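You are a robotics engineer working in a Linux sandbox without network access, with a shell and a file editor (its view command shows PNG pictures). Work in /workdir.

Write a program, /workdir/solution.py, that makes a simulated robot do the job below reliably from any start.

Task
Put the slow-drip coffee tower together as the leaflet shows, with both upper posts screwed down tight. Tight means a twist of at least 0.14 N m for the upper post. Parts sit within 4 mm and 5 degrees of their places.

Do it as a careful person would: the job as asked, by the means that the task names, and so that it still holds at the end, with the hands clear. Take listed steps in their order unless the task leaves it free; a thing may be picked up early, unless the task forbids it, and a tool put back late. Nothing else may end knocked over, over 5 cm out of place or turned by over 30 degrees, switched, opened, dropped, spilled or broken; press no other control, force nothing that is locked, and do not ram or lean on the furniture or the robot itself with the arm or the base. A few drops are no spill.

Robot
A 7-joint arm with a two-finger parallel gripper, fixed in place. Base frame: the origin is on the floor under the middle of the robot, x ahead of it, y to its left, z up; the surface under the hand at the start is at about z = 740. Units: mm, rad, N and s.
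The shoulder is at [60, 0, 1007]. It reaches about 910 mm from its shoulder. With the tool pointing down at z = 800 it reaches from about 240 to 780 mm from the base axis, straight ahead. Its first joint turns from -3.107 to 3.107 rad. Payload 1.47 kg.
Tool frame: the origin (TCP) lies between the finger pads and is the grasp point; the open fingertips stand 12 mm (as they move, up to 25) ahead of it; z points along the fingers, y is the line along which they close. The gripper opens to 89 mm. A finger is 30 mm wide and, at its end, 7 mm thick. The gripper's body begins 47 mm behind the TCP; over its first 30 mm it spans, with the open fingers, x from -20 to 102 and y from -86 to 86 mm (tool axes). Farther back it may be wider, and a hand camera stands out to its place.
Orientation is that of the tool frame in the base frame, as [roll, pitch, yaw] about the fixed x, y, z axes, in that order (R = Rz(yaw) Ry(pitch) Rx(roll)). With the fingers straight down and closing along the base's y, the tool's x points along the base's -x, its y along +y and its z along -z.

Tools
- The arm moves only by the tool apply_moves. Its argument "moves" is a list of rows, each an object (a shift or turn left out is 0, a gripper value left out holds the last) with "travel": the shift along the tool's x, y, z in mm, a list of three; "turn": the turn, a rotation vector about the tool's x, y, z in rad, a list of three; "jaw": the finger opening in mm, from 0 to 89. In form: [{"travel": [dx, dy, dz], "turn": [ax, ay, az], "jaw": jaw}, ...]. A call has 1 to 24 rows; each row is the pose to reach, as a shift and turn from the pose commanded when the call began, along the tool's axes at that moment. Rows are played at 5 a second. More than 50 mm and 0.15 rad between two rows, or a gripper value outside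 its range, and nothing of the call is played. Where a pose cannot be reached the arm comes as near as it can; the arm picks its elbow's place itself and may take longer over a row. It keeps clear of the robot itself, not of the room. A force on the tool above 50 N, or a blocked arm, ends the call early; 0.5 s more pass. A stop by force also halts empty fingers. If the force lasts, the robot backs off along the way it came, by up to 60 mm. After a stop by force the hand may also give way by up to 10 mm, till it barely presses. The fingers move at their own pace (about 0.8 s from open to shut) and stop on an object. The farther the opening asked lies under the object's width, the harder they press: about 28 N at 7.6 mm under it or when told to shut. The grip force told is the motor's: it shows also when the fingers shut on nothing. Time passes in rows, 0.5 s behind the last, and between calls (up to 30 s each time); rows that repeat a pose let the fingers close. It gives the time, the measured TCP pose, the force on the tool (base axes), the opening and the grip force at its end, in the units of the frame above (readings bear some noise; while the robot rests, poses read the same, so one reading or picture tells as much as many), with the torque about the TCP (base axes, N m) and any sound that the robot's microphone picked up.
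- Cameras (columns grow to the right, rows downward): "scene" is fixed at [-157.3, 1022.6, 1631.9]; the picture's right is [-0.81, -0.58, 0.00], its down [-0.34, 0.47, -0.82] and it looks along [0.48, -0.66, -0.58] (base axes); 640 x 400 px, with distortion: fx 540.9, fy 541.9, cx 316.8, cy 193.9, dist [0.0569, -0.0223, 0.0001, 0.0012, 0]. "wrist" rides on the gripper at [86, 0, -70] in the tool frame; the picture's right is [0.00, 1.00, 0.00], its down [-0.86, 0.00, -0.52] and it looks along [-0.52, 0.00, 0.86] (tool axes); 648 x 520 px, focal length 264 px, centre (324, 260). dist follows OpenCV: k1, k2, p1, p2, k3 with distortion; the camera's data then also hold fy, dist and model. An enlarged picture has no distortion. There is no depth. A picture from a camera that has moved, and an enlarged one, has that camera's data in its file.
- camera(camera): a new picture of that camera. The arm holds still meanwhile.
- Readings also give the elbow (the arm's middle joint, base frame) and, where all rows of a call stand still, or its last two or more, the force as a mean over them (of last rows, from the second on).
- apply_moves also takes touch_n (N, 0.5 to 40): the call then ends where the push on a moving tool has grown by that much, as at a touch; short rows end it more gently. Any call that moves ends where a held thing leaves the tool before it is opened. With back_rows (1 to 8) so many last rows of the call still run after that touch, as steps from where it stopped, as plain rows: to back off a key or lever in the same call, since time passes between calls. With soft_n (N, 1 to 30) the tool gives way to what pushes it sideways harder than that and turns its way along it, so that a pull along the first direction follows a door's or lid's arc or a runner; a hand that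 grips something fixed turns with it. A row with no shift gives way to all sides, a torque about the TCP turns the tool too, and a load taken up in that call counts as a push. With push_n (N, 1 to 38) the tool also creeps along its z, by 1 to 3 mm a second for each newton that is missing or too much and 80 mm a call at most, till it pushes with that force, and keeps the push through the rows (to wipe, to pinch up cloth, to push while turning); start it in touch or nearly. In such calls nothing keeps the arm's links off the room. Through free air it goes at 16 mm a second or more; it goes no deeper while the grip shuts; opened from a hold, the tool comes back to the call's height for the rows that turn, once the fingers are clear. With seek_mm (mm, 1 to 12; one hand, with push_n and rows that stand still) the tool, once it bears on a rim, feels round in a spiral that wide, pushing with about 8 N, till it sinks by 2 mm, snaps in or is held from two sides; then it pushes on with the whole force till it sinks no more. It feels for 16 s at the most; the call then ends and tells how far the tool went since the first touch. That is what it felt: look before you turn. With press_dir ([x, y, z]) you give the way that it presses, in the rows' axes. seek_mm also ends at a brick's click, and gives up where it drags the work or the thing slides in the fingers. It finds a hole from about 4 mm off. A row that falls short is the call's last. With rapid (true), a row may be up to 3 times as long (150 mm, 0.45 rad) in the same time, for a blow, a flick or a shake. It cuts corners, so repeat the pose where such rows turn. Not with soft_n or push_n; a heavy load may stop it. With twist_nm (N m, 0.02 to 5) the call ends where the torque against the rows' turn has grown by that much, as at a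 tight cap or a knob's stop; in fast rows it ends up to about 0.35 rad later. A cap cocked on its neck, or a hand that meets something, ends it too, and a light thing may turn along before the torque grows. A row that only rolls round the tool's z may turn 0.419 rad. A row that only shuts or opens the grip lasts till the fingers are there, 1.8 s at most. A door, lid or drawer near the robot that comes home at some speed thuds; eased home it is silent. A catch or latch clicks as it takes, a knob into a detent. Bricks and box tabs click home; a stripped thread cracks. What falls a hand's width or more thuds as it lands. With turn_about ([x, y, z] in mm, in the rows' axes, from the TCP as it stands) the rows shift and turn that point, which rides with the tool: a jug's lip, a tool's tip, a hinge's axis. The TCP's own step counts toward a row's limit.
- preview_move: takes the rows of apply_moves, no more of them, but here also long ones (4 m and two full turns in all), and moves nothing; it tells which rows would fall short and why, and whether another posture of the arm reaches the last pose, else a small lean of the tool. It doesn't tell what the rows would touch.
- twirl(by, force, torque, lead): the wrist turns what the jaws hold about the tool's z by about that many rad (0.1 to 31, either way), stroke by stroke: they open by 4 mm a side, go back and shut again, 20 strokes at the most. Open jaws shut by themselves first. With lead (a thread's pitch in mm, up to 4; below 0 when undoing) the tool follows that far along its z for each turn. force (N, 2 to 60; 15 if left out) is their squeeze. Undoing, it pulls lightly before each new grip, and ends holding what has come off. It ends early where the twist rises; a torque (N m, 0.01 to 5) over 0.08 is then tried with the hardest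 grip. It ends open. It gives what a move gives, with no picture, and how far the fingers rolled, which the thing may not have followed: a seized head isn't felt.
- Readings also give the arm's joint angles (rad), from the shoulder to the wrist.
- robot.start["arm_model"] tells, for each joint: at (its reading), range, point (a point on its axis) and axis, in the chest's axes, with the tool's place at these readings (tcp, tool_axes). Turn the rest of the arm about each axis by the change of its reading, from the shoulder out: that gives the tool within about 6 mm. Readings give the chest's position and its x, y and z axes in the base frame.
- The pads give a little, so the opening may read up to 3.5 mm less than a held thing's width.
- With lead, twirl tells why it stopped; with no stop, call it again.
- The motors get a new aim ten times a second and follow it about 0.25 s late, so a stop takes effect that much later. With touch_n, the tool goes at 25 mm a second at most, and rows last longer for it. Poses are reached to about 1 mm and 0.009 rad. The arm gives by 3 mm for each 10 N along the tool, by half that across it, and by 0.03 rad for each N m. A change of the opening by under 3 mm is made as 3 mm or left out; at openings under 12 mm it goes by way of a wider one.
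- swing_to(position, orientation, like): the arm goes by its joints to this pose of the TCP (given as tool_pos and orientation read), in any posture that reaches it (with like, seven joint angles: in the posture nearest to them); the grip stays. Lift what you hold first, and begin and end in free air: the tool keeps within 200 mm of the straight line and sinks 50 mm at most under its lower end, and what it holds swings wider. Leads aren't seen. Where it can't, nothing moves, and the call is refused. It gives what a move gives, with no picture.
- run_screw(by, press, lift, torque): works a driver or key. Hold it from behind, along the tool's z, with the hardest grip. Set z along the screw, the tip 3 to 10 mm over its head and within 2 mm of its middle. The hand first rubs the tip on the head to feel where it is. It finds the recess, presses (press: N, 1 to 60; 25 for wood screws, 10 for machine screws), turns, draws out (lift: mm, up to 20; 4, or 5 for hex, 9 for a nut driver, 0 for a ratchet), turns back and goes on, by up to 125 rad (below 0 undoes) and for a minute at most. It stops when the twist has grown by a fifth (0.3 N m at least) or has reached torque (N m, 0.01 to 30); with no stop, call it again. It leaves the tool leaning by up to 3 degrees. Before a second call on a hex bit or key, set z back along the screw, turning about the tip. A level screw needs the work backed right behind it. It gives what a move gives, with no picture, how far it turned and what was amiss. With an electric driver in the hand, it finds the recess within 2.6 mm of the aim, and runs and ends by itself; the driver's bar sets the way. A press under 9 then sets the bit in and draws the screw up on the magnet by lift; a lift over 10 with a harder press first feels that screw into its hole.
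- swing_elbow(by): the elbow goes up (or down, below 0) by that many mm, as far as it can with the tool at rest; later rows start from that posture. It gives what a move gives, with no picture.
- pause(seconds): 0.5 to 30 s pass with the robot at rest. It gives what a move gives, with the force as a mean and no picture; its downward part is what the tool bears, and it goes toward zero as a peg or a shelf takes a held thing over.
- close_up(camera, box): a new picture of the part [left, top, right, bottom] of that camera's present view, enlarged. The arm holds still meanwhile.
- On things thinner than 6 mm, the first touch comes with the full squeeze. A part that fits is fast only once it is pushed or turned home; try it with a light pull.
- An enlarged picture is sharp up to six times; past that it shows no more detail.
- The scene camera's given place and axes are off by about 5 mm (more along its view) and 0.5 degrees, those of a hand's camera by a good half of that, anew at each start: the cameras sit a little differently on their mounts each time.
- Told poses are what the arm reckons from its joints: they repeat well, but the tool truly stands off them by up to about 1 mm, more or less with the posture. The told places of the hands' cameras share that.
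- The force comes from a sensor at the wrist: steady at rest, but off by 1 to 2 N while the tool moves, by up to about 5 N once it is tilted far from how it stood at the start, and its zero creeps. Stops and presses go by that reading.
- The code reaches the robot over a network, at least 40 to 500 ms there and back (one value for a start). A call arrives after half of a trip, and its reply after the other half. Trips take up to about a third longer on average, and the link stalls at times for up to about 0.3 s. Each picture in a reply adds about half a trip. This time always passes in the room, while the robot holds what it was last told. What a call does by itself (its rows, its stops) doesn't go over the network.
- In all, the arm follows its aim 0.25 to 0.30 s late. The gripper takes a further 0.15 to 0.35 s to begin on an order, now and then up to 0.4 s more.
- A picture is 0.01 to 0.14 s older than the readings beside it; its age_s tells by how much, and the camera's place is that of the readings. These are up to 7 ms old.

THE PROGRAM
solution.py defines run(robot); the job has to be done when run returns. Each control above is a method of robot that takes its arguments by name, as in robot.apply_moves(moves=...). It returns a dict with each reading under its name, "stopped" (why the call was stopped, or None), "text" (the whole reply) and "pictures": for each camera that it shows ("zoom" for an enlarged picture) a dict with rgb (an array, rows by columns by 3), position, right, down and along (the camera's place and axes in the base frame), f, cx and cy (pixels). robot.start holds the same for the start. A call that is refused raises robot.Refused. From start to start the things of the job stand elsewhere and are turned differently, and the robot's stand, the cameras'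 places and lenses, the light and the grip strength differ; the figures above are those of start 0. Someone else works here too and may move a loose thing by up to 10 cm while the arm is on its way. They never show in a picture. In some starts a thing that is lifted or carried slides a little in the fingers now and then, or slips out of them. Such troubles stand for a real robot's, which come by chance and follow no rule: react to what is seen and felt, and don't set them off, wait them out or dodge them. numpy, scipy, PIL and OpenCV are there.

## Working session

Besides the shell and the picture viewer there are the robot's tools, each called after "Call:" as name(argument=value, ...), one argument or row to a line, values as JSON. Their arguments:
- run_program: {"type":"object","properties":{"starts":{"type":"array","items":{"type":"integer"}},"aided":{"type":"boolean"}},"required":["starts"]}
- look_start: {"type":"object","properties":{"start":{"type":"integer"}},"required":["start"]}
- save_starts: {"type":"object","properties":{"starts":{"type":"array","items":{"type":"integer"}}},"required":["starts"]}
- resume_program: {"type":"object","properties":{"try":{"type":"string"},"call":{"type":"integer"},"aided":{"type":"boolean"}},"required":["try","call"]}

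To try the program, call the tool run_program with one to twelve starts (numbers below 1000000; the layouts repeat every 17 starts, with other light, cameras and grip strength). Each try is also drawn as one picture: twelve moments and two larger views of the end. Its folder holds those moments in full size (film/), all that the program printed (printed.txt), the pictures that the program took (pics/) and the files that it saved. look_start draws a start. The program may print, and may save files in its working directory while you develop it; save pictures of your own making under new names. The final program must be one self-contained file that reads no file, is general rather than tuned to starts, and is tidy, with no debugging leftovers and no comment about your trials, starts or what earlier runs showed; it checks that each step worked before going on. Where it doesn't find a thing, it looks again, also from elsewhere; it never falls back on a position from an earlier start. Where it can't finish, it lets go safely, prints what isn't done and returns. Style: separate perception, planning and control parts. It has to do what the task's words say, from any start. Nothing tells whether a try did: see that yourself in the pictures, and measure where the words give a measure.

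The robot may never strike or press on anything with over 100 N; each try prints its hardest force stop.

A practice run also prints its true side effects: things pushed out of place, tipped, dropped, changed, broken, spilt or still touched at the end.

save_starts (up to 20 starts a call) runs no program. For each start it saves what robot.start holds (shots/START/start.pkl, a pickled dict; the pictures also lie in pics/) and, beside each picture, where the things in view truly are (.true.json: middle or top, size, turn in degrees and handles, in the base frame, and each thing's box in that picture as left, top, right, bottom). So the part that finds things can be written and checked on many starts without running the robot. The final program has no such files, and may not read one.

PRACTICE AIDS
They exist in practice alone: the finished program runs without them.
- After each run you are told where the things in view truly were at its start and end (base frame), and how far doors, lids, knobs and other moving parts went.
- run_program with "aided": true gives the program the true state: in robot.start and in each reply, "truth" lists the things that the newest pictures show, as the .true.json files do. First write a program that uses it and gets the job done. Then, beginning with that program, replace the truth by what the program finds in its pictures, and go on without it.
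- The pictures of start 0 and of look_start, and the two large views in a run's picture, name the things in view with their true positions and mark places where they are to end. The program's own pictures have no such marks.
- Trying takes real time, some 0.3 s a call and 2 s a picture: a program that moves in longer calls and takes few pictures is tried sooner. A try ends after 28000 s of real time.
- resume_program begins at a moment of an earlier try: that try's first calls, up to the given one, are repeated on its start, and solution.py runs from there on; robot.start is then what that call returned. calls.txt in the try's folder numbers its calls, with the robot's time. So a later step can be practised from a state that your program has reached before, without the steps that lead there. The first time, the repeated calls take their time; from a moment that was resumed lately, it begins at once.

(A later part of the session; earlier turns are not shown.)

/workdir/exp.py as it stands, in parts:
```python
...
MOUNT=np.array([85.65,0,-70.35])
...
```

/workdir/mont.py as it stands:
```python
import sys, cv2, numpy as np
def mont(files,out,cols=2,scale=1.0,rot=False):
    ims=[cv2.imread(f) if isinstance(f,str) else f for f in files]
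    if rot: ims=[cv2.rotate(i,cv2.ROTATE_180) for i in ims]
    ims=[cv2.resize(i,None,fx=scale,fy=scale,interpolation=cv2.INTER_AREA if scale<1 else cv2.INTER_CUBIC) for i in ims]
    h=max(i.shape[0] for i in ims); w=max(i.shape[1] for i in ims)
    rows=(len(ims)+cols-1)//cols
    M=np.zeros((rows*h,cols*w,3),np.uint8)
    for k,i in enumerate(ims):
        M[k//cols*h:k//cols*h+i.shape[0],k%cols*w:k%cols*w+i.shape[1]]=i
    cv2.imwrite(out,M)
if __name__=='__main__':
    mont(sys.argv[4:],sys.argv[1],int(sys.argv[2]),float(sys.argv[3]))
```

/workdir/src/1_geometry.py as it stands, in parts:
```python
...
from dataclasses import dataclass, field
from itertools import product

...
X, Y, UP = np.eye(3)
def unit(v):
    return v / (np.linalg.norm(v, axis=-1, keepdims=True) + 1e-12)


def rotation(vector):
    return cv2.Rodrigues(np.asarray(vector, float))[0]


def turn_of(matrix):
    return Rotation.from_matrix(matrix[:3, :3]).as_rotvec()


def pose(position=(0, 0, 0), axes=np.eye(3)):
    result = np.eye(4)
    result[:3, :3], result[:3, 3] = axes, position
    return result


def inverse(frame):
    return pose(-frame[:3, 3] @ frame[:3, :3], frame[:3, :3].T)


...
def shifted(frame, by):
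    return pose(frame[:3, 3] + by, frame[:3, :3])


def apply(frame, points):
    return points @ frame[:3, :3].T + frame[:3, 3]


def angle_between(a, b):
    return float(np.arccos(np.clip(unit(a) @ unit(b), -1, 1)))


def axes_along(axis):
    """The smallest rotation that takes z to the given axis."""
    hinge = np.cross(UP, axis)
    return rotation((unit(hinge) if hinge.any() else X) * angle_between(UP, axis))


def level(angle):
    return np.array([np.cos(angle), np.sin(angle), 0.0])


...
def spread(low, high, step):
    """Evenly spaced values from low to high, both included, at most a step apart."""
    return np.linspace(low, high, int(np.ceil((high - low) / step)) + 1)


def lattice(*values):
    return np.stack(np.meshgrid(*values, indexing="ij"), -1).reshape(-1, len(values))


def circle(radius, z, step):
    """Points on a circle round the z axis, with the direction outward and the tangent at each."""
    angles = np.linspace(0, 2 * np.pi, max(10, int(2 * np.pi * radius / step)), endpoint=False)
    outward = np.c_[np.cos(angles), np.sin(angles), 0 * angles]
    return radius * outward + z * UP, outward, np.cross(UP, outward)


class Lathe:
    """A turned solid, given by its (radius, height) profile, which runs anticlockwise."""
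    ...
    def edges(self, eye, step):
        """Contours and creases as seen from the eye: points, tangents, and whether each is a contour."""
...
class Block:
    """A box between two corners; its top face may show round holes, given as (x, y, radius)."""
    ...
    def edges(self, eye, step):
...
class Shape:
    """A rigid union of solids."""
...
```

View /workdir/tmp/a.png

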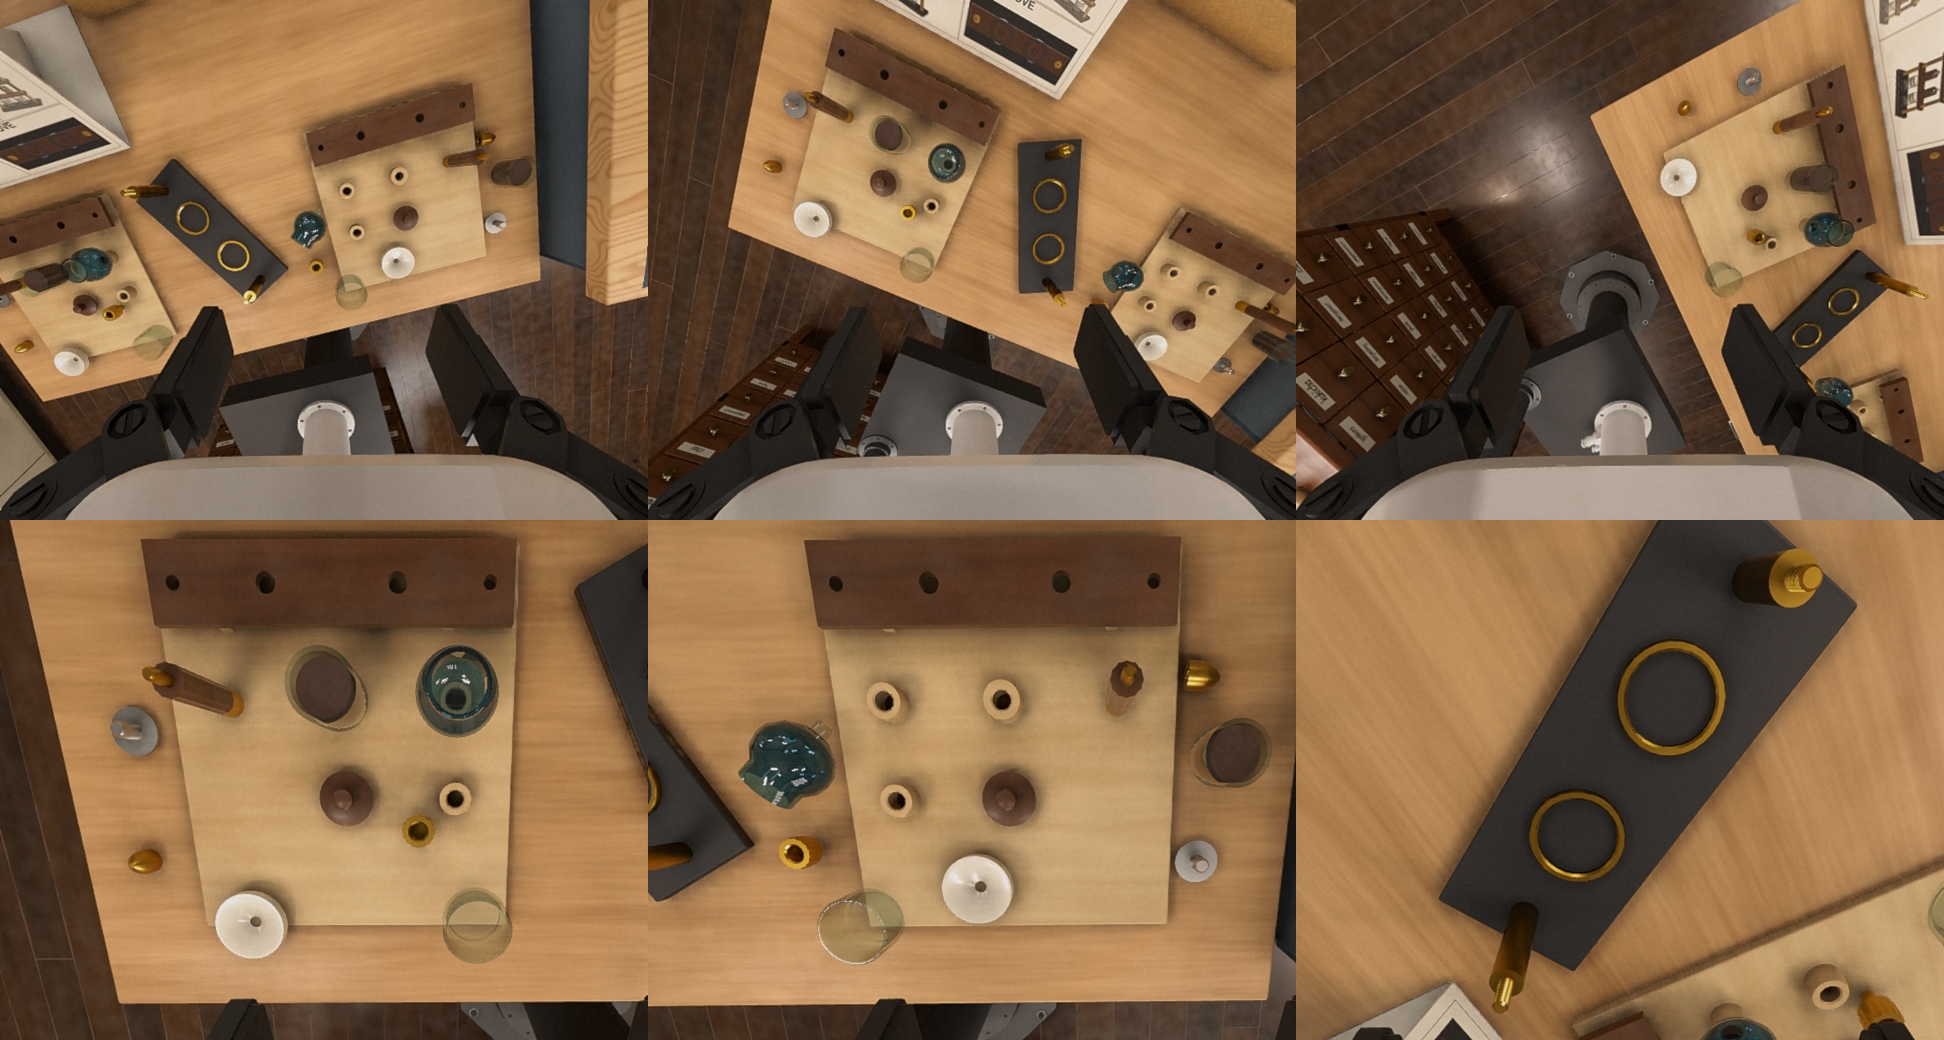

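```bash
cd /workdir && python3 -c "
import pickle,cv2
from mont import mont
ims=[]
for s in (1,3,5,7,9,10,11,13,15):
    V,T,S=pickle.load(open(f'data/v{s}.pkl','rb')); d=dict(V)
    ims.append(d['R0' if s not in (13,15) else 'L0']['rgb'][...,::-1])
mont(ims,'tmp/a.png',3)
"
```

```text
(no output)
```

View /workdir/tmp/a.png

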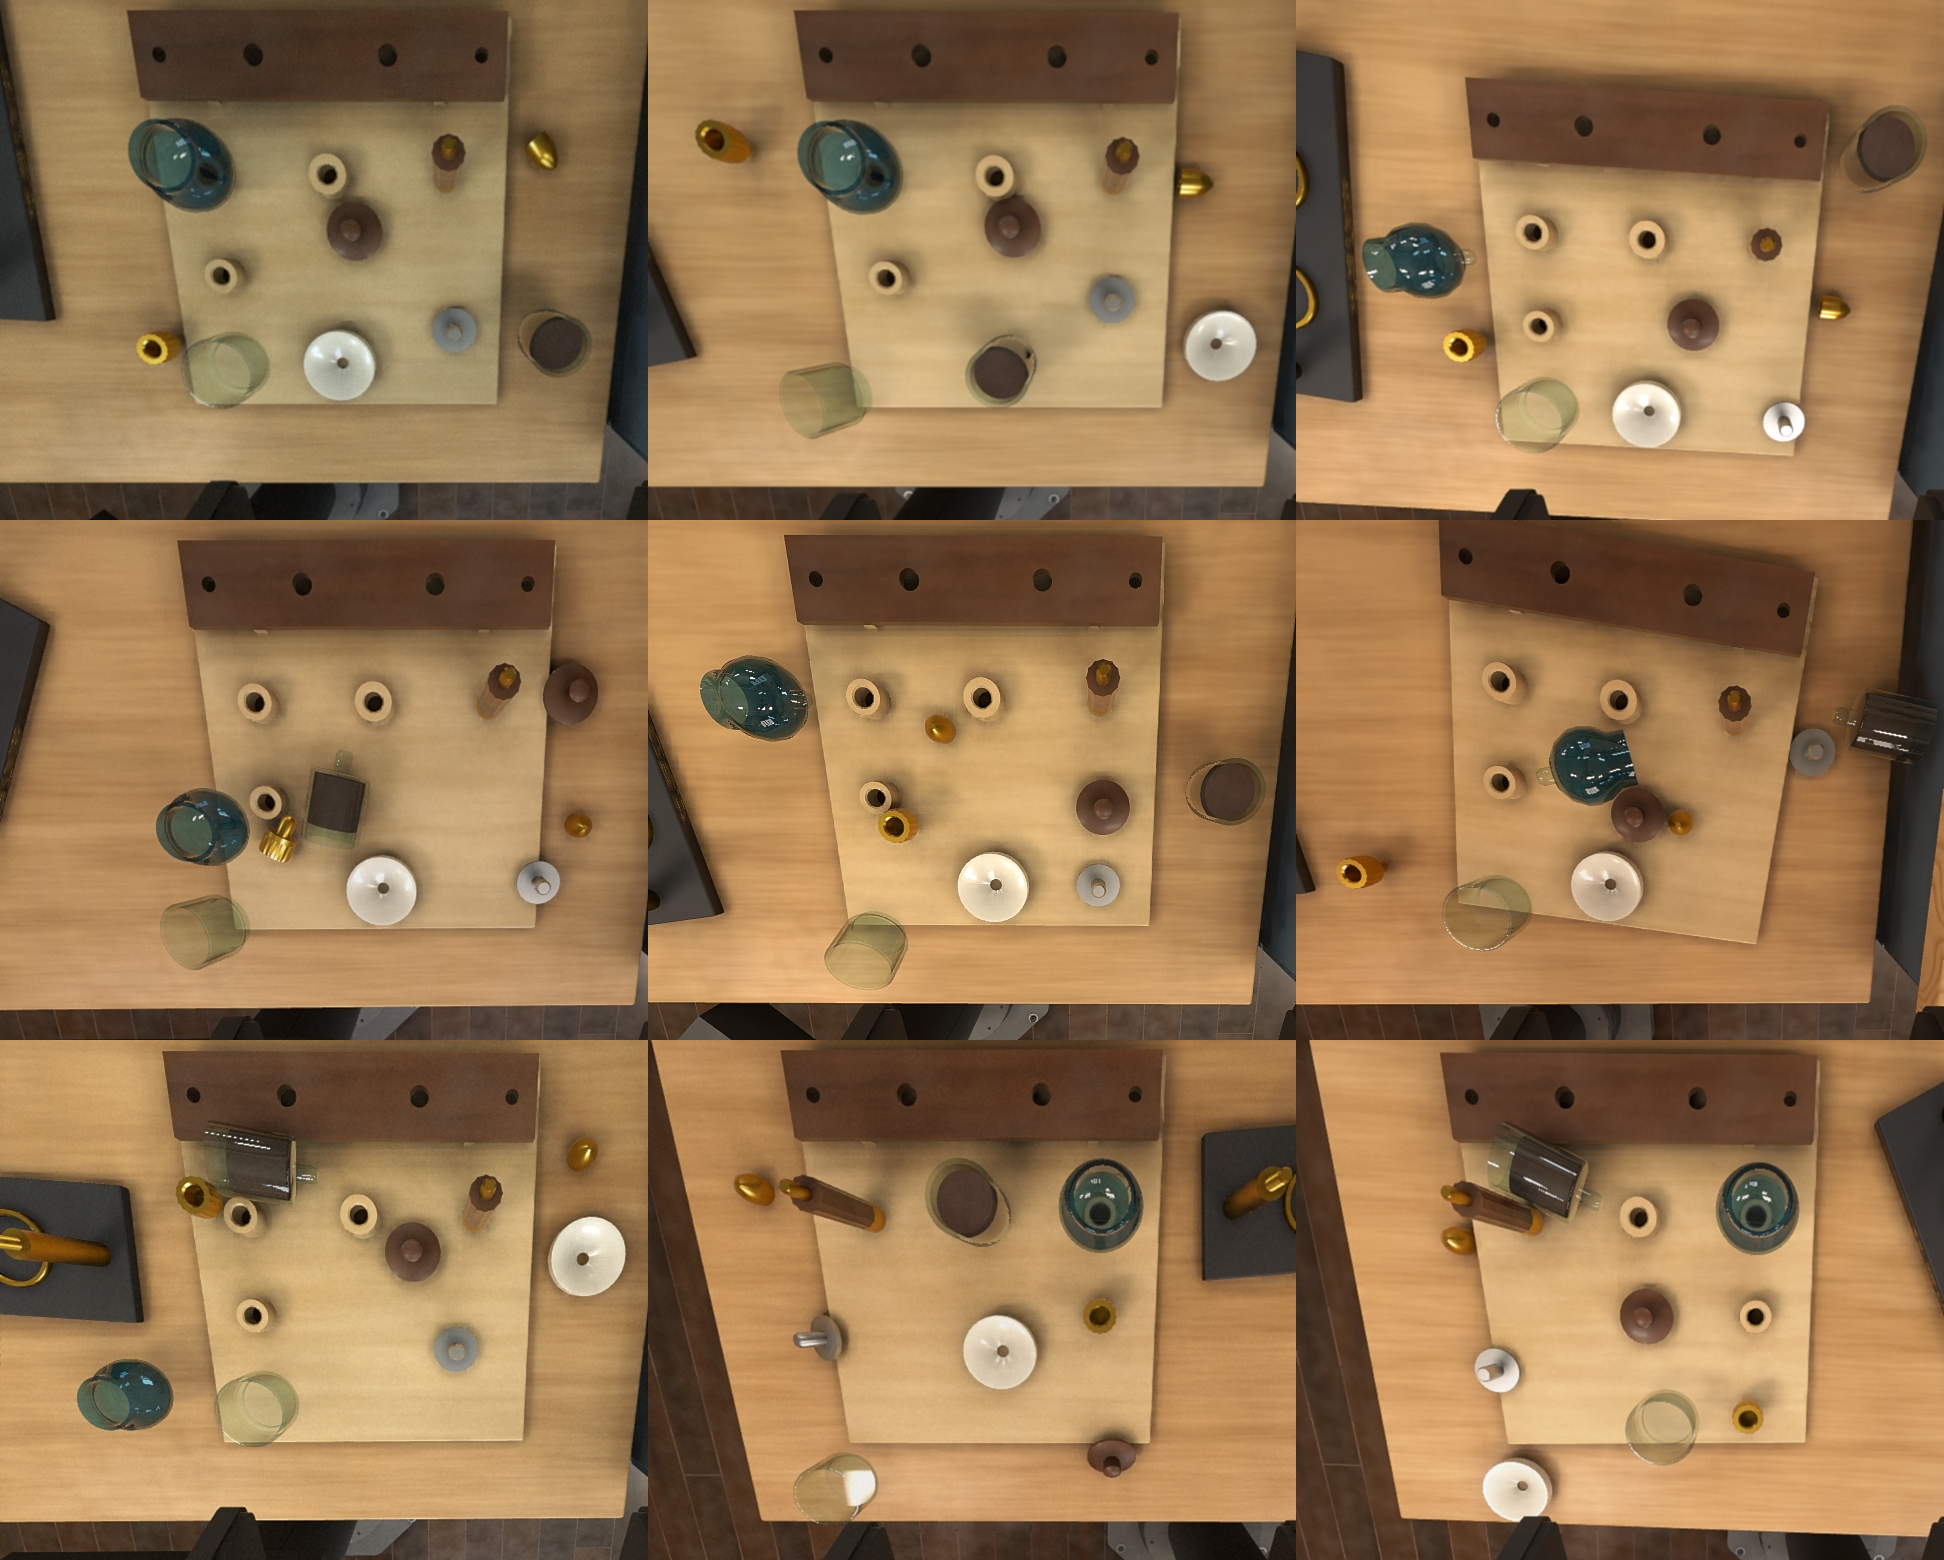

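```bash
cd /workdir && cat > src/2_kit.py <<'EOF'


# ======================================================================================
# The kit and the hand
# ======================================================================================

PLATE, LOWER_POST, UPPER_POST, STUD, SHELF_THICKNESS = 11.5, 86.0, 86.0, 20.0, 8.0
POST_PITCH, BREWER_PITCH = 108.0, 45.0
BOARD_THICKNESS, SHELF_REST = 10.0, 18.0


@dataclass(frozen=True, eq=False)
class Kind:
    """A kind of part. Its frame lies in the middle of its foot, with z up its axis."""

    name: str
    shape: Shape
    colour: str
    width: float = 0.0           # between the finger pads
    band: tuple = (0.0, 0.0)     # the heights between which it has that width
    entry: float = 0.0           # how far it and its seat overlap once it is home
    round: bool = True

    @property
    def height(self):
        return self.shape.points[:, 2].max()


def lathe(*profile, clear=False):
    return Shape(Lathe(profile, clear=clear), step=2.0)


def post_profile(radius, foot, shoulder):
    top = shoulder + STUD
    return [(0, foot), (radius, foot), (radius, shoulder), (4, shoulder), (4, top - 2.5), (2.7, top), (0, top)]


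def base_shape():
    ring = [(25.5 + 2.4 * np.cos(a), PLATE + 4 + 2.4 * np.sin(a)) for a in np.arange(12) * np.pi / 6]
    return Shape(Block((-130, -50, 0), (130, 50, PLATE)),
                 *(Lathe(post_profile(9, PLATE, LOWER_POST), side * POST_PITCH * X) for side in (-1, 1)),
                 *(Lathe(ring, side * BREWER_PITCH * X) for side in (-1, 1)))


def shelf_shape():
    holes = [(side * x, 0, radius) for side in (-1, 1) for x, radius in ((POST_PITCH, 4.75), (BREWER_PITCH, 6.5))]
    return Shape(Block((-125, -25, 0), (125, 25, SHELF_THICKNESS), holes))


def board_shape(hand):
    """A parts board with its rails and holders; its frame lies on the table under the middle of its shelf."""
    holder = [(6.5, BOARD_THICKNESS), (12, BOARD_THICKNESS), (12, 28), (6.5, 28)]
    return Shape(Block((-125, -240, 0), (125, 40, BOARD_THICKNESS)),
                 *(Block((x - 5, -30, BOARD_THICKNESS), (x + 5, 30, SHELF_REST)) for x in (-80, 80)),
                 *(Lathe(holder, (hand * x, y, 0)) for x, y in ((0, -73), (85, -73), (85, -143))))


BASE = Kind("base", base_shape(), "slate", round=False)
BOARDS = [Kind("board", board_shape(hand), "wood", round=False) for hand in (-1, 1)]
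SHELF = Kind("shelf", shelf_shape(), "walnut", 50, (0, SHELF_THICKNESS), STUD, round=False)
POST = Kind("post", lathe(*post_profile(10, 0, UPPER_POST)), "walnut", 20, (18, UPPER_POST), 12)
SERVER = Kind("server", lathe((0, 0), (22, 0), (22, 6.5), (27, 11), (27, 45), (24, 45), (24, 11), (0, 11),
                              clear=True), "glass", 54, (11, 45), 7)
FUNNEL = Kind("funnel", lathe((5, 0), (21, 0), (23, 2.5), (23, 7), (28, 7), (28, 18), (5, 4)),
              "white", 56, (7, 18), 7)
CYLINDER = Kind("cylinder", Shape(
    Lathe([(0, 0), (4, 0), (6, 3), (6, 16), (22, 16), (22, 68), (19, 68), (19, 19), (0, 19)], clear=True),
    Lathe([(0, 19), (19, 19), (19, 56), (0, 56)]), step=2.0), "grounds", 44, (16, 68), 16)
SPREADER = Kind("spreader", lathe((0, 0), (17, 0), (18, 1.5), (18, 5), (6, 5), (6, 25), (5, 26), (0, 26)),
                "steel", 12, (5, 25), 12)
VALVE = Kind("valve", lathe((0, 0), (4, 0), (6, 3), (6, 16), (12, 16), (12, 20), (12.5, 20.5), (12.5, 34), (8, 34),
                            (6.5, 32), (6.5, 21), (0, 21)), "brass", 24.5, (18, 34), 16)
FINIAL = Kind("finial", lathe((5.5, 0), (10, 0), (10, 14), (7.6, 20), (2, 25), (0, 25), (0, 13), (4.5, 13), (4.5, 1.5)),
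              "brass", 20, (0, 14), 12)
GLOBE = Kind("globe", lathe((0, 0), (4, 0), (6, 3), (6, 12), (12, 12), (21, 19), (26, 28), (27.5, 38), (25, 48),
                            (20, 56), (20, 68), (17, 68), (17, 55), (24, 38), (10, 15), (0, 15)),
             "teal", 40, (56, 68), 12)
LID = Kind("lid", lathe((0, 0), (13.8, 0), (16, 3), (16, 7), (21, 7), (21, 10), (13, 13), (6, 13), (7.5, 16), (7.5, 26),
                        (5.5, 28), (0, 28)), "walnut", 15, (16, 26), 7)

WIDEST_OPENING = 89.0


def fingertip(opening):
    """How far the fingertips stand ahead of the TCP: each finger swings on a 55 mm link."""
    return np.sqrt(55.0 ** 2 - (opening / 2 - 9) ** 2) - 30


def finger_blocks(opening):
    """Pad, plate, backing and knuckle of both fingers, in the tool frame."""
    layers = [(14, 0, 2, -38, -1.2), (15, 2, 7, -40, 0), (8, 7, 14, -42, -8.3), (13, 0, 26, -62, -38)]
    tip, blocks = fingertip(opening), []
    for side, (half, inner, outer, back, front) in product((-1, 1), layers):
        near, far = sorted(side * (opening / 2 + y) for y in (inner, outer))
        blocks.append(Block((-half, near, tip + back), (half, far, tip + front)))
    return blocks


def body_blocks(opening):
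    """Linkage, palm, housing, camera with its strut, connector and wrist, in the tool frame."""
    links = 57 + 29 * opening / WIDEST_OPENING
    return [Block((-13, -links, -95), (13, links, -42)), Block((-24, -46, -75), (24, 46, -47)),
            Block((-39, -52, -140), (39, 52, -62)), Block((70, -15, -100), (106, 15, -56)),
            Block((30, -15, -135), (95, 15, -85)), Block((-60, -20, -115), (-35, 20, -78)),
            Block((-48, -48, -215), (48, 48, -135))]
EOF
cat > src/3_vision.py <<'EOF'


# ======================================================================================
# Perception: pictures, and fitting shapes to them
# ======================================================================================

@dataclass(eq=False)
class Thing:
    """Something that has been found, with how well the pictures bore it out."""

    kind: Kind
    frame: np.ndarray
    score: float = 0.0

    @property
    def middle(self):
        return apply(self.frame, self.kind.shape.middle)

    @property
    def axis(self):
        return self.frame[:3, 2]

    @property
    def points(self):
        return apply(self.frame, self.kind.shape.points)

    def distance(self, points):
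        return self.kind.shape.distance(apply(inverse(self.frame), points))

    def hides(self, points, eye):
        local, eye = apply(inverse(self.frame), points), apply(inverse(self.frame), eye)
        shape, hidden = self.kind.shape, np.zeros(len(points), bool)
        rays, offsets = unit(eye - local), shape.middle - local
        passing = (np.linalg.norm(np.cross(offsets, rays), axis=1) < shape.radius) & (
            (offsets * rays).sum(1) > -shape.radius)
        if passing.any():
            hidden[passing] = shape.hides(local[passing], eye)
        return hidden


def camera_pose(picture):
    left, _, right = np.linalg.svd(np.c_[picture["right"], picture["down"], picture["along"]])
    return pose(picture["position"], left @ right)


def sample(image, pixels):
    pixels = pixels.astype(np.float32)
    return cv2.remap(image, pixels[..., 0], pixels[..., 1], cv2.INTER_LINEAR, borderMode=cv2.BORDER_REPLICATE)


class View:
    """A picture from the hand camera; scale is its pixels per mm at the thing that it was aimed at."""

    def __init__(self, picture, tool, opening, correction, scale):
        self.focal, self.centre = picture["f"], np.array([picture["cx"], picture["cy"]]) - 0.5
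        self.told, self.tool, self.opening, self.scale = camera_pose(picture), tool, opening, scale
        light = np.log(cv2.GaussianBlur(picture["rgb"].astype(np.float32), (0, 0), 0.9) + 20)
        red, green, blue = cv2.split(light)
        self.tones = np.dstack([green, 1.5 * (red - green), blue - green])
        self.size = np.array(green.shape[::-1])
        self.correct(correction)

    def correct(self, correction):
        """Allows for how the camera truly sits on its mount, and marks what the hand covers."""
        self.frame = self.told @ correction
        self.eye = self.frame[:3, 3]
        self.unmasked = np.ones(self.size[::-1], np.uint8)
        for block in finger_blocks(self.opening) + body_blocks(self.opening)[:2]:
            corners = lattice(*zip(block.low - 1, block.high + 1))
            self.cover(apply(self.tool, corners))

    def cover(self, points):
        cv2.fillConvexPoly(self.unmasked, cv2.convexHull(self.project(points).astype(np.int32)), 0)

    def depth(self, points):
        return (points - self.eye) @ self.frame[:3, 2]

    def project(self, points):
        local = (points - self.eye) @ self.frame[:3, :3]
        return self.centre + self.focal * local[..., :2] / np.maximum(local[..., 2:], 5)

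    def cells(self, pixels):
        """Row and column indices, kept inside the picture."""
        whole = np.clip(pixels + 0.5, 0, self.size - 1).astype(int)
        return whole[..., 1], whole[..., 0]

    def framed(self, pixels):
        return ((pixels > 4) & (pixels < self.size - 5)).all(-1)

    def shows(self, points, others=()):
        pixels = self.project(points)
        shown = self.framed(pixels) & (self.unmasked[self.cells(pixels)] > 0)
        for other in others:
            shown[shown] = ~other.hides(points[shown], self.eye)
        return shown

    @cached_property
    def grain(self):
        """The direction of the edges near each pixel as a complex number of twice its angle, up to 1 in size."""
        slope = (cv2.Sobel(self.tones, -1, 1, 0) + 1j * cv2.Sobel(self.tones, -1, 0, 1)) / 8
        moments = np.dstack([(slope ** 2).sum(2).real, (slope ** 2).sum(2).imag, (np.abs(slope) ** 2).sum(2)])
        along, across, energy = cv2.split(cv2.GaussianBlur(moments, (0, 0), max(1.0, 0.9 * self.scale)))
        return -(along + 1j * across) / (energy + 0.0004 / max(1.0, self.scale)) * self.unmasked

    def outline(self, thing, count, others=(), masked=True):
        """About so many points on the thing's edges that should show: points, tangents and weights."""
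        shape = thing.kind.shape
        step = max(8 * shape.radius / count, 2.5 * self.depth(thing.middle) / self.focal)
        points, tangents, weights = shape.edges(apply(inverse(thing.frame), self.eye), step)
        points, tangents = apply(thing.frame, points), tangents @ thing.frame[:3, :3].T
        shown = self.shows(points, others) if masked else self.framed(self.project(points))
        return points[shown], tangents[shown], weights[shown]

    def offsets(self, points, tangents, reach):
        """Seeks an edge within reach of each point: the way across, how far off in mm, and how sure that is."""
        if not len(points):
            return np.zeros((0, 3)), np.zeros(0), np.zeros(0)
        across, pixels = unit(np.cross(tangents, points - self.eye)), self.project(points)
        along = unit(self.project(points + 0.1 * tangents) - pixels)
        normal = along[:, ::-1] * [1, -1]
        scale = ((self.project(points + 0.1 * across) - pixels) * normal).sum(1) / 0.1
        span = max(reach * np.median(np.abs(scale)), 2.0)
        steps = np.arange(-np.ceil(span) - 2, np.ceil(span) + 2.1, 0.5)
        line = pixels[:, None] + steps[:, None] * normal[:, None]
        tones = sum(sample(self.tones, line + beside * along[:, None]) for beside in (-2, 0, 2)) / 3
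        slope, steps = np.linalg.norm(tones[:, 4:] - tones[:, :-4], axis=2), steps[3:-3]
        before, here, after = slope[:, :-2], slope[:, 1:-1], slope[:, 2:]
        sure = here ** 2 / (here ** 2 + 0.04 ** 2) * ((here > before) & (here >= after))
        best = np.arange(len(points)), (sure * here ** 0.25 * np.exp(-2 * (steps / span) ** 2)).argmax(1)
        between = (before - after)[best] / np.minimum((before - 2 * here + after)[best], -1e-9)
        return across, (steps[best[1]] + 0.25 * np.clip(between, -1, 1)) / scale, sure[best]


def robust_step(slopes, offsets, weights, reach, stiffness, strain):
    """The change that best explains the offsets, against springs of the given stiffness and present strain."""
    change = np.zeros(len(strain))
    for _ in range(4):
        trust = weights / (1 + (3 * (offsets - slopes @ change) / reach) ** 2)
        change = np.linalg.solve((slopes.T * trust) @ slopes + stiffness,
                                 (slopes.T * trust) @ offsets - stiffness @ strain)
    return change


def leeway(shift=(20, 20, 20), turn=(0.5, 0.5, 0.5), axes=np.eye(3)):
    """The stiffness that holds a fit to its first guess, from how far it may shift and turn along these axes."""
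    both = np.kron(np.eye(2), axes)
    return both @ np.diag(np.r_[shift, turn] ** -2.0) @ both.T


FREE = leeway()
STANDING = leeway(turn=(1e-4, 1e-4, 0.5))
SLIDING = leeway((20, 20, 0.02), (1e-4, 1e-4, 0.5))


def refine(guess, views, stiffness=FREE, others=(), reaches=(3, 2, 1.5, 1)):
    """Moves a thing until its edges lie on those in the pictures; its score is the share of them that then do."""
    thing = Thing(guess.kind, guess.frame)
    for reach in reaches:
        rows = []
        for view in views:
            points, tangents, weights = view.outline(thing, 120, others)
            across, offsets, sure = view.offsets(points, tangents, reach)
            blur = max(0.35, 0.7 * view.depth(thing.middle) / view.focal)
            rows.append((np.c_[across, np.cross(points - thing.middle, across)], offsets, sure, weights,
                         np.full(len(points), blur)))
        slopes, offsets, sure, weights, blur = map(np.concatenate, zip(*rows))
        strain = np.r_[thing.middle - guess.middle, turn_of(thing.frame @ inverse(guess.frame))]
        change = robust_step(slopes, offsets, 0.1 * sure * weights / blur ** 2, reach, stiffness, strain)
        thing.frame = pose(thing.middle + change[:3], rotation(change[3:])) @ shifted(thing.frame, -thing.middle)
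        close = np.exp(-0.5 * ((offsets - slopes @ change) / blur) ** 2)
        thing.score = float((weights * sure * close).sum() / (weights.sum() + 10))
    return thing


def sweep(guess, views, shifts, others=(), tints=None):
    """Tries a thing at all these shifts and gives the best; tints are the views' maps of its colour."""
    total, weight = np.zeros(len(shifts)), 5.0
    inside = guess.points[::max(1, len(guess.kind.shape.points) // 30)]
    for index, view in enumerate(views):
        points, tangents, weights = view.outline(guess, 40, others)
        pixels = view.project(points)
        direction = unit(view.project(points + 0.1 * tangents) - pixels) @ [1, -1j]
        moves = (view.project(guess.middle + shifts) - view.project(guess.middle))[:, None]
        total += (view.grain[view.cells(pixels + moves)] @ (weights * direction ** 2).astype(np.complex64)).real
        if tints:
            total += 0.5 * weights.sum() * tints[index][view.cells(view.project(inside) + moves)].mean(1)
        weight += weights.sum()
    return Thing(guess.kind, shifted(guess.frame, shifts[total.argmax()]), total.max() / weight)
EOF
sed -i 's/^from itertools import product/from functools import cached_property\nfrom itertools import product/' src/1_geometry.py
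cat > dev.py <<'EOF'
import glob, pickle, json, time, sys, os
os.environ.setdefault('OPENBLAS_NUM_THREADS','1')
for _f in sorted(glob.glob('/workdir/src/[0-9]_*.py')): exec(compile(open(_f).read(),_f,'exec'))
from mont import mont
np.set_printoptions(precision=2,suppress=True,linewidth=170)
_a=np.arcsin(0.5172); MOUNT=pose([85.65,0,-70.35],np.c_[[0,1,0],[-np.cos(_a),0,-np.sin(_a)],[-np.sin(_a),0,np.cos(_a)]])
def mkview(p,M=np.eye(4),dist=400):
    v=View(p,camera_pose(p)@inverse(MOUNT),p.get('opening',88.7),M,p['f']/dist); v.rgb=p['rgb']; return v
def load(s):
    V,T,S=pickle.load(open(f'/workdir/data/v{s}.pkl','rb')); return dict(V),T,S
def geo(name):
    p=json.load(open(f'/workdir/geo/{name}.json')); p['rgb']=cv2.imread(f'/workdir/geo/{name}.png')[...,::-1]; return p
def overlay(view,things,scale=1,others=(),masked=True,dot=10):
    im=cv2.resize(view.rgb[...,::-1],None,fx=scale,fy=scale,interpolation=cv2.INTER_CUBIC)
    for t in things:
        P,_,w=view.outline(t,150 if t.kind.round else 300,others,masked)
        for (u,v),ww in zip((view.project(P)+0.5)*scale-0.5,w): cv2.circle(im,(int(u*16),int(v*16)),dot,(0,255,0) if ww>.9 else (255,0,255),-1,cv2.LINE_AA,4)
    return im
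def crop(view,thing,size=300,margin=1.25,**k):
    c=view.project(thing.middle); r=thing.kind.shape.radius*margin*view.focal/view.depth(thing.middle); s=size/2/r
    im=overlay(view,[thing],s,**k) if s<4 else overlay(view,[thing],4,**k); s=min(s,4)
    im=cv2.getRectSubPix(im,(int(2*r*s),)*2,tuple(float(x) for x in (c+.5)*s-.5)); return cv2.resize(im,(size,size))
KINDS={'tower base':BASE,'drip server':SERVER,'server funnel':FUNNEL,'grounds cylinder':CYLINDER,'drip spreader':SPREADER,'drip valve':VALVE,'water globe':GLOBE,'globe lid':LID,'post finial':FINIAL,'tower shelf':SHELF}
EOF
cat > t1.py <<'EOF'
from dev import *
def calibrate(base, views, M=np.eye(4), fingers=None, reaches=(8,5,3,2,1.5,1,1)):
    base=Thing(base.kind,base.frame)
    for reach in reaches:
        rows=[]
        for v in views:
            v.correct(M)
            items=[(base,1,True)]+([(Thing(fingers,v.tool),0,False)] if fingers and getattr(v,'fing',0) else [])
            for t,k,m in items:
                P,tn,w=v.outline(t,300,masked=m); g,d,s=v.offsets(P,tn,reach); A=v.frame[:3,:3]
                rows.append((np.c_[k*g,k*np.cross(P-base.middle,g)[:,2],-g@A,-np.cross(P-v.eye,g)@A],d,w*s))
        J,d,w=map(np.concatenate,zip(*rows))
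        e=robust_step(J,d,w,reach,1e-3*np.eye(10),np.zeros(10))
        base.frame=pose(base.frame[:3,3]+e[:3],rotation(e[3]*UP)@base.frame[:3,:3]); M=M@pose(e[4:7],rotation(e[7:]))
    for v in views: v.correct(M)
    r=d-J@e
    return base,M,(w*np.exp(-.5*(r/.35)**2)).mean()
if __name__=='__main__':
    out={}
    for s in range(17):
        d,T,S=load(s); b=T[0]
        base=Thing(BASE,pose(b['centre'][:2]+[740],rotation(np.radians(b['yaw'])*UP)))
        views=[mkview(d[f'cal{k}']) for k in range(7)]+[mkview(d[f'wide{k}_full']) for k in range(3)]
        t=time.time(); base,M,sc=calibrate(base,views); out[s]=(base.frame,M)
        v=mkview(d['wide1_full'],M); F=Kind('f',Shape(*[b for i,b in enumerate(finger_blocks(88.7)) if i%4<3]),'',round=False)
        v.unmasked[:]=1
        f=refine(Thing(F,v.tool),[v],leeway((.01,5,5),(1e-4,)*3,v.tool[:3,:3]))
        print(s,base.frame[:3,3]-(b['centre'][:2]+[740]),M[:3,3],np.degrees(turn_of(M)),round(sc,2),(inverse(v.tool)@f.frame)[:3,3],round(f.score,2),round(time.time()-t,1))
    pickle.dump(out,open('data/cal.pkl','wb'))
EOF
python3 t1.py
```

```text
0 [-0.13 -0.18 -0.51] [-2.76  0.35 -2.96] [0.04 0.11 0.63] 0.48 [ 0.   -0.38 -0.85] 0.44 0.7
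1 [-0.2   0.19 -0.39] [-0.91  0.06  1.37] [0.01 0.19 0.04] 0.44 [ 0.   -0.43  0.28] 0.39 0.7
2 [ 0.68 -0.12  0.06] [-0.38 -3.29  4.31] [0.04 0.3  0.12] 0.51 [ 0.    0.4  -0.94] 0.47 0.7
3 [ 0.08 -0.32 -0.62] [ 2.19 -1.48  5.56] [ 0.1  -0.01 -0.04] 0.43 [ 0.    0.51 -0.65] 0.39 0.7
4 [ 0.57  0.28 -0.57] [ 1.85 -3.34  1.08] [-0.03  0.19  0.19] 0.51 [ 0.   -0.01 -0.51] 0.52 0.7
5 [-0.    0.16 -0.37] [ 0.26 -2.28 -2.94] [0.05 0.03 0.04] 0.44 [ 0.   -0.6  -1.78] 0.55 0.7
6 [ 0.08  0.52 -1.48] [ 0.82 -0.88 -7.48] [-0.04  0.03 -0.02] 0.44 [ 0.   -0.47 -1.34] 0.56 0.7
7 [0.47 0.02 0.12] [-2.83 -0.32 -1.23] [0.4  0.19 0.13] 0.47 [-0.   -0.37 -1.07] 0.41 0.7
8 [-0.59  0.6  -1.39] [ 0.26 -0.5   5.78] [-0.23  0.06  0.09] 0.47 [ 0.   -0.03 -0.91] 0.45 0.7
9 [ 0.86  0.54 -1.01] [-1.28 -0.45  0.75] [ 0.13  0.07 -0.09] 0.53 [ 0.   -0.23 -1.04] 0.54 0.7
10 [-0.24  1.05 -0.45] [ 0.39 -1.73 -2.9 ] [0.06 0.16 0.2 ] 0.47 [ 0.   -0.74 -1.43] 0.5 0.7
11 [-0.9   0.92 -0.46] [-1.27  2.61 -1.91] [-0.    0.12  0.11] 0.47 [ 0.   -0.3  -1.55] 0.52 0.7
12 [-0.1   0.93  0.03] [-0.75 -0.37 -4.61] [ 0.01  0.54 -0.12] 0.48 [ 0.   -0.07 -1.15] 0.47 0.7
13 [-0.66  0.72 -0.81] [0.61 0.41 2.23] [-0.02  0.14  0.23] 0.47 [ 0.   -0.64 -1.17] 0.54 0.7
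14 [ 0.02  0.13 -0.71] [ 1.03 -1.12 -5.19] [-0.    0.09  0.04] 0.5 [ 0.    0.32 -1.41] 0.47 0.7
15 [0.29 0.62 0.21] [-2.07  0.9  -2.87] [-0.13  0.08 -0.04] 0.46 [ 0.   -0.38 -0.51] 0.43 0.7
16 [ 0.85 -0.71 -0.84] [ 0.54 -1.93 -6.55] [-0.36  0.15  0.05] 0.47 [ 0.   -0.02  0.63] 0.47 0.7
```

```bash
cd /workdir && cat > t2.py <<'EOF'
from dev import *
C=pickle.load(open('data/cal.pkl','rb'))
d,T,S=load(9); B,M=C[9]
mont([overlay(mkview(d[k],M),[Thing(BASE,B)],1.5) for k in ('cal4','cal5')],'tmp/a.png',2)
EOF
python3 t2.py
```

```text
(no output)
```

View /workdir/tmp/a.png

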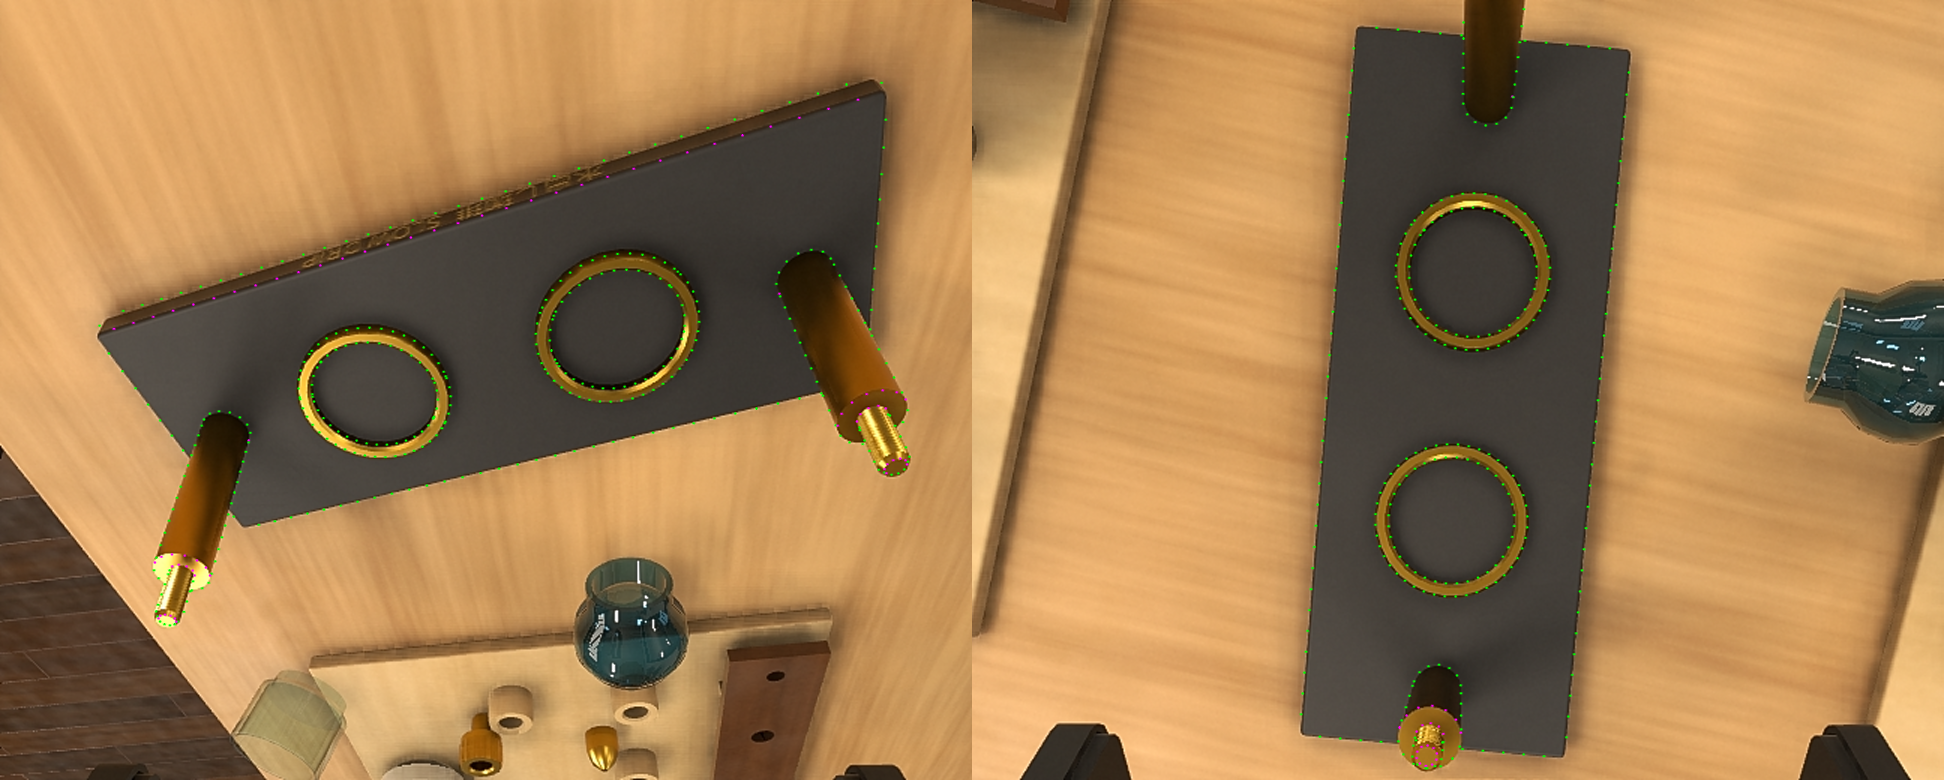

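```bash
cd /workdir && cat >> src/3_vision.py <<'EOF'


def directions(tilt, step):
    """Unit vectors all round, so far from the vertical and about a step apart."""
    count = max(1, int(np.ceil(2 * np.pi * np.sin(tilt) / step - 0.01)))
    return [np.sin(tilt) * level(2 * np.pi * k / count) + np.cos(tilt) * UP for k in range(count)]


def best_of(things):
    return max(things, key=lambda thing: thing.score)
EOF
cat > t3.py <<'EOF'
from dev import *
C=pickle.load(open('data/cal.pkl','rb'))
def find(kind,xy,views,tilts,others=()):
    shifts=lattice(spread(-10,10,2.5),spread(-10,10,2.5),[0,3,6.5,10,13,16]); c=[]
    for tilt in tilts:
        for ax in directions(np.radians(tilt),0.25):
            t=Thing(kind,pose(axes=axes_along(ax))); t.frame=shifted(t.frame,np.r_[xy-t.middle[:2],740-t.points[:,2].min()])
            c.append(sweep(t,views,shifts,others))
    c.sort(key=lambda t:-t.score)
    return best_of([refine(t,views,others=others) for t in c[:4]]),c[0].score
if __name__=='__main__':
    out={}
    for s in map(int,sys.argv[2:]):
        d,T,S=load(s); B,M=C[s]; V={k:mkview(d[k],M) for k in ('L0','L1','L2','R0','R1','R2')}; out[s]=[]; line=''
        for i,tr in enumerate(T[1:],1):
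            kind=KINDS[tr['name']]; side='L' if i<10 else 'R'; views=[V[side+str(k)] for k in range(3)]; c=np.array(tr['centre']); t0=time.time()
            if kind is SHELF: f=refine(Thing(kind,pose(c-4*UP,rotation(np.radians(tr['yaw'])*UP))),views,STANDING); cs=0
            else: f,cs=find(kind,c[:2],views,[0] if tr['tilt']<4 else [tr['tilt']])
            out[s].append((i,kind.name,f.frame,f.score,cs,f.middle-c,np.degrees(angle_between(f.axis,UP)),tr['tilt']))
    pickle.dump(out,open(sys.argv[1],'wb'))
EOF
(python3 t3.py data/f0.pkl 0 1 2 3 4 5 6 7 8 & python3 t3.py data/f1.pkl 9 10 11 12 13 14 15 16; wait)
cat > t4.py <<'EOF'
from dev import *
F={**pickle.load(open('data/f0.pkl','rb')),**pickle.load(open('data/f1.pkl','rb'))}
for k in KINDS.values():
    R=[(s,)+r for s in F for r in F[s] if r[1]==k.name]
    if not R: continue
    e=np.array([r[6] for r in R]); te=np.array([r[7]-r[8] for r in R]); sc=np.array([r[4] for r in R]); cs=np.array([r[5] for r in R])
    print(k.name,len(R),'med',np.median(e,0),'mad',np.median(abs(e-np.median(e,0)),0),'tilt',np.median(abs(te)).round(1),'score',np.percentile(sc,[0,20,50]),'coarse',np.percentile(cs,[0,50]))
    for r,ee,t in zip(R,e,te):
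        if np.linalg.norm(ee)>2.5 or abs(t)>4: print('    ',r[0],r[1],ee,round(r[7]),r[8],round(r[4],2))
EOF
python3 t4.py
```

```text
server 34 med [ 0.05  0.18 -0.07] mad [0.43 0.33 0.42] tilt 0.2 score [0.49 0.54 0.59] coarse [0.47 0.61]
funnel 34 med [-0.06  0.22  0.86] mad [0.49 0.31 0.25] tilt 2.1 score [0.66 0.72 0.75] coarse [0.82 0.9 ]
cylinder 34 med [0.39 0.25 0.21] mad [0.5  0.39 0.35] tilt 0.4 score [0.47 0.58 0.64] coarse [0.36 0.71]
spreader 34 med [ 0.32  0.46 -0.21] mad [0.45 0.5  0.46] tilt 1.5 score [0.48 0.56 0.64] coarse [0.51 0.77]
     7 4 [ 0.93  2.47 -1.19] 32 31 0.54
valve 34 med [-0.17  0.12 -1.61] mad [0.79 0.94 0.98] tilt 5.2 score [0.41 0.45 0.47] coarse [0.33 0.81]
     0 14 [-0.69  1.49 -2.25] 7 0 0.53
     1 5 [ 0.46 -1.46 -1.83] 5 0 0.42
     2 14 [ 1.74 -0.86 -1.25] 5 0 0.48
     3 5 [-0.67 -0.53 -0.64] 5 0 0.46
     3 14 [ 1.19  1.68 -1.31] 11 0 0.5
     4 5 [ 0.23  0.26 -0.53] 6 0 0.55
     4 14 [ 1.22  0.19 -0.75] 5 0 0.5
     5 5 [-1.02  0.91  1.68] 4 0 0.41
     5 14 [-2.24  0.05 -1.57] 7 0 0.46
     6 5 [-0.48 -0.88 -3.24] 6 0 0.52
     6 14 [-1.9   0.73 -3.96] 5 0 0.5
     7 5 [ 0.34 -0.64 -1.96] 5 0 0.47
     8 5 [-0.98 -0.98 -2.79] 7 0 0.48
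     8 14 [-1.97  1.24 -2.6 ] 4 0 0.43
     9 5 [-0.29 -1.7  -2.14] 8 0 0.55
     10 5 [ 0.23 -0.89 -1.65] 5 0 0.46
     11 5 [-0.74 -1.43 -3.56] 6 0 0.45
     11 14 [ 1.29  2.19 -2.05] 5 1 0.5
     12 5 [-0.84  0.44  0.97] 6 0 0.5
     12 14 [ 1.45  2.11 -3.77] 10 0 0.52
     13 5 [ 1.25 -0.82 -3.1 ] 4 0 0.46
     13 14 [-1.91  2.14 -2.31] 9 0 0.5
     14 5 [-0.36  1.03 -0.42] 6 0 0.52
     14 14 [-0.12 -0.81  0.98] 5 0 0.45
     15 5 [ 1.04 -1.56 -2.56] 8 0 0.47
     15 14 [-0.22  2.49 -3.37] 9 0 0.5
     16 14 [-1.06 -0.32 -3.1 ] 8 0 0.56
globe 34 med [0.08 0.17 0.17] mad [0.52 0.4  0.36] tilt 0.4 score [0.54 0.61 0.66] coarse [0.52 0.76]
     5 15 [-1.49  1.37 -2.18] 80 83 0.54
lid 17 med [ 0.05  0.42 -0.57] mad [0.48 0.15 0.41] tilt 0.8 score [0.63 0.66 0.7 ] coarse [0.7  0.75]
finial 17 med [-0.16  0.51 -2.77] mad [0.79 0.53 2.97] tilt 11.5 score [0.36 0.42 0.48] coarse [0.62 0.74]
     0 8 [ 0.97 -1.15  0.86] 12 0 0.5
     1 8 [-1.55  0.79 -2.8 ] 87 90 0.48
     2 8 [ 0.38  0.98 -5.74] 10 0 0.48
     3 8 [-0.36  0.39 -0.53] 12 0 0.49
     4 8 [-0.16  0.8  -4.21] 5 0 0.44
     5 8 [ 0.02  1.05 -6.04] 13 0 0.45
     6 8 [-0.71  0.51 -2.77] 6 0 0.4
     7 8 [ 1.1  -0.68  2.8 ] 12 0 0.5
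     8 8 [-2.27 -0.51  0.2 ] 11 0 0.48
     9 8 [-1.56  0.68 -2.99] 5 0 0.42
     10 8 [-0.37  1.01 -4.62] 8 0 0.36
     11 8 [-1.29  1.64 -3.87] 5 0 0.41
     12 8 [-0.46 -1.12  3.7 ] 13 0 0.53
     13 8 [ 0.63 -1.78  0.59] 13 0 0.52
     14 8 [ 0.68 -1.    1.83] 12 0 0.49
     15 8 [ 0.59 -0.64 -0.57] 10 0 0.48
     16 8 [ 1.79  0.99 -6.59] 12 0 0.49
shelf 17 med [0.23 0.42 0.4 ] mad [0.54 0.41 0.23] tilt 0.0 score [0.55 0.6  0.69] coarse [0. 0.]
```

```bash
cd /workdir && cat > t5.py <<'EOF'
from dev import *
C=pickle.load(open('data/cal.pkl','rb'))
F={**pickle.load(open('data/f0.pkl','rb')),**pickle.load(open('data/f1.pkl','rb'))}
ims=[]
for s,i in ((0,14),(6,14),(12,14),(2,8),(5,8),(7,8)):
    d,T,S=load(s); B,M=C[s]; side='L' if i<10 else 'R'; tr=T[i]; k=KINDS[tr['name']]
    t=Thing(k,pose(np.array(tr['centre'])-k.shape.middle))
    ims+=[crop(mkview(d[side+str(j)],M),t,260,1.5,dot=8) for j in range(3)]
mont(ims,'tmp/a.png',6)
mont(['geo/valve_0.png','geo/valve_pre.png','geo/valve_handz.png','geo/finial_0.png','geo/finial_pre.png','geo/finial_handz.png'],'tmp/b.png',3,0.7)
EOF
python3 t5.py
```

```text
(no output)
```

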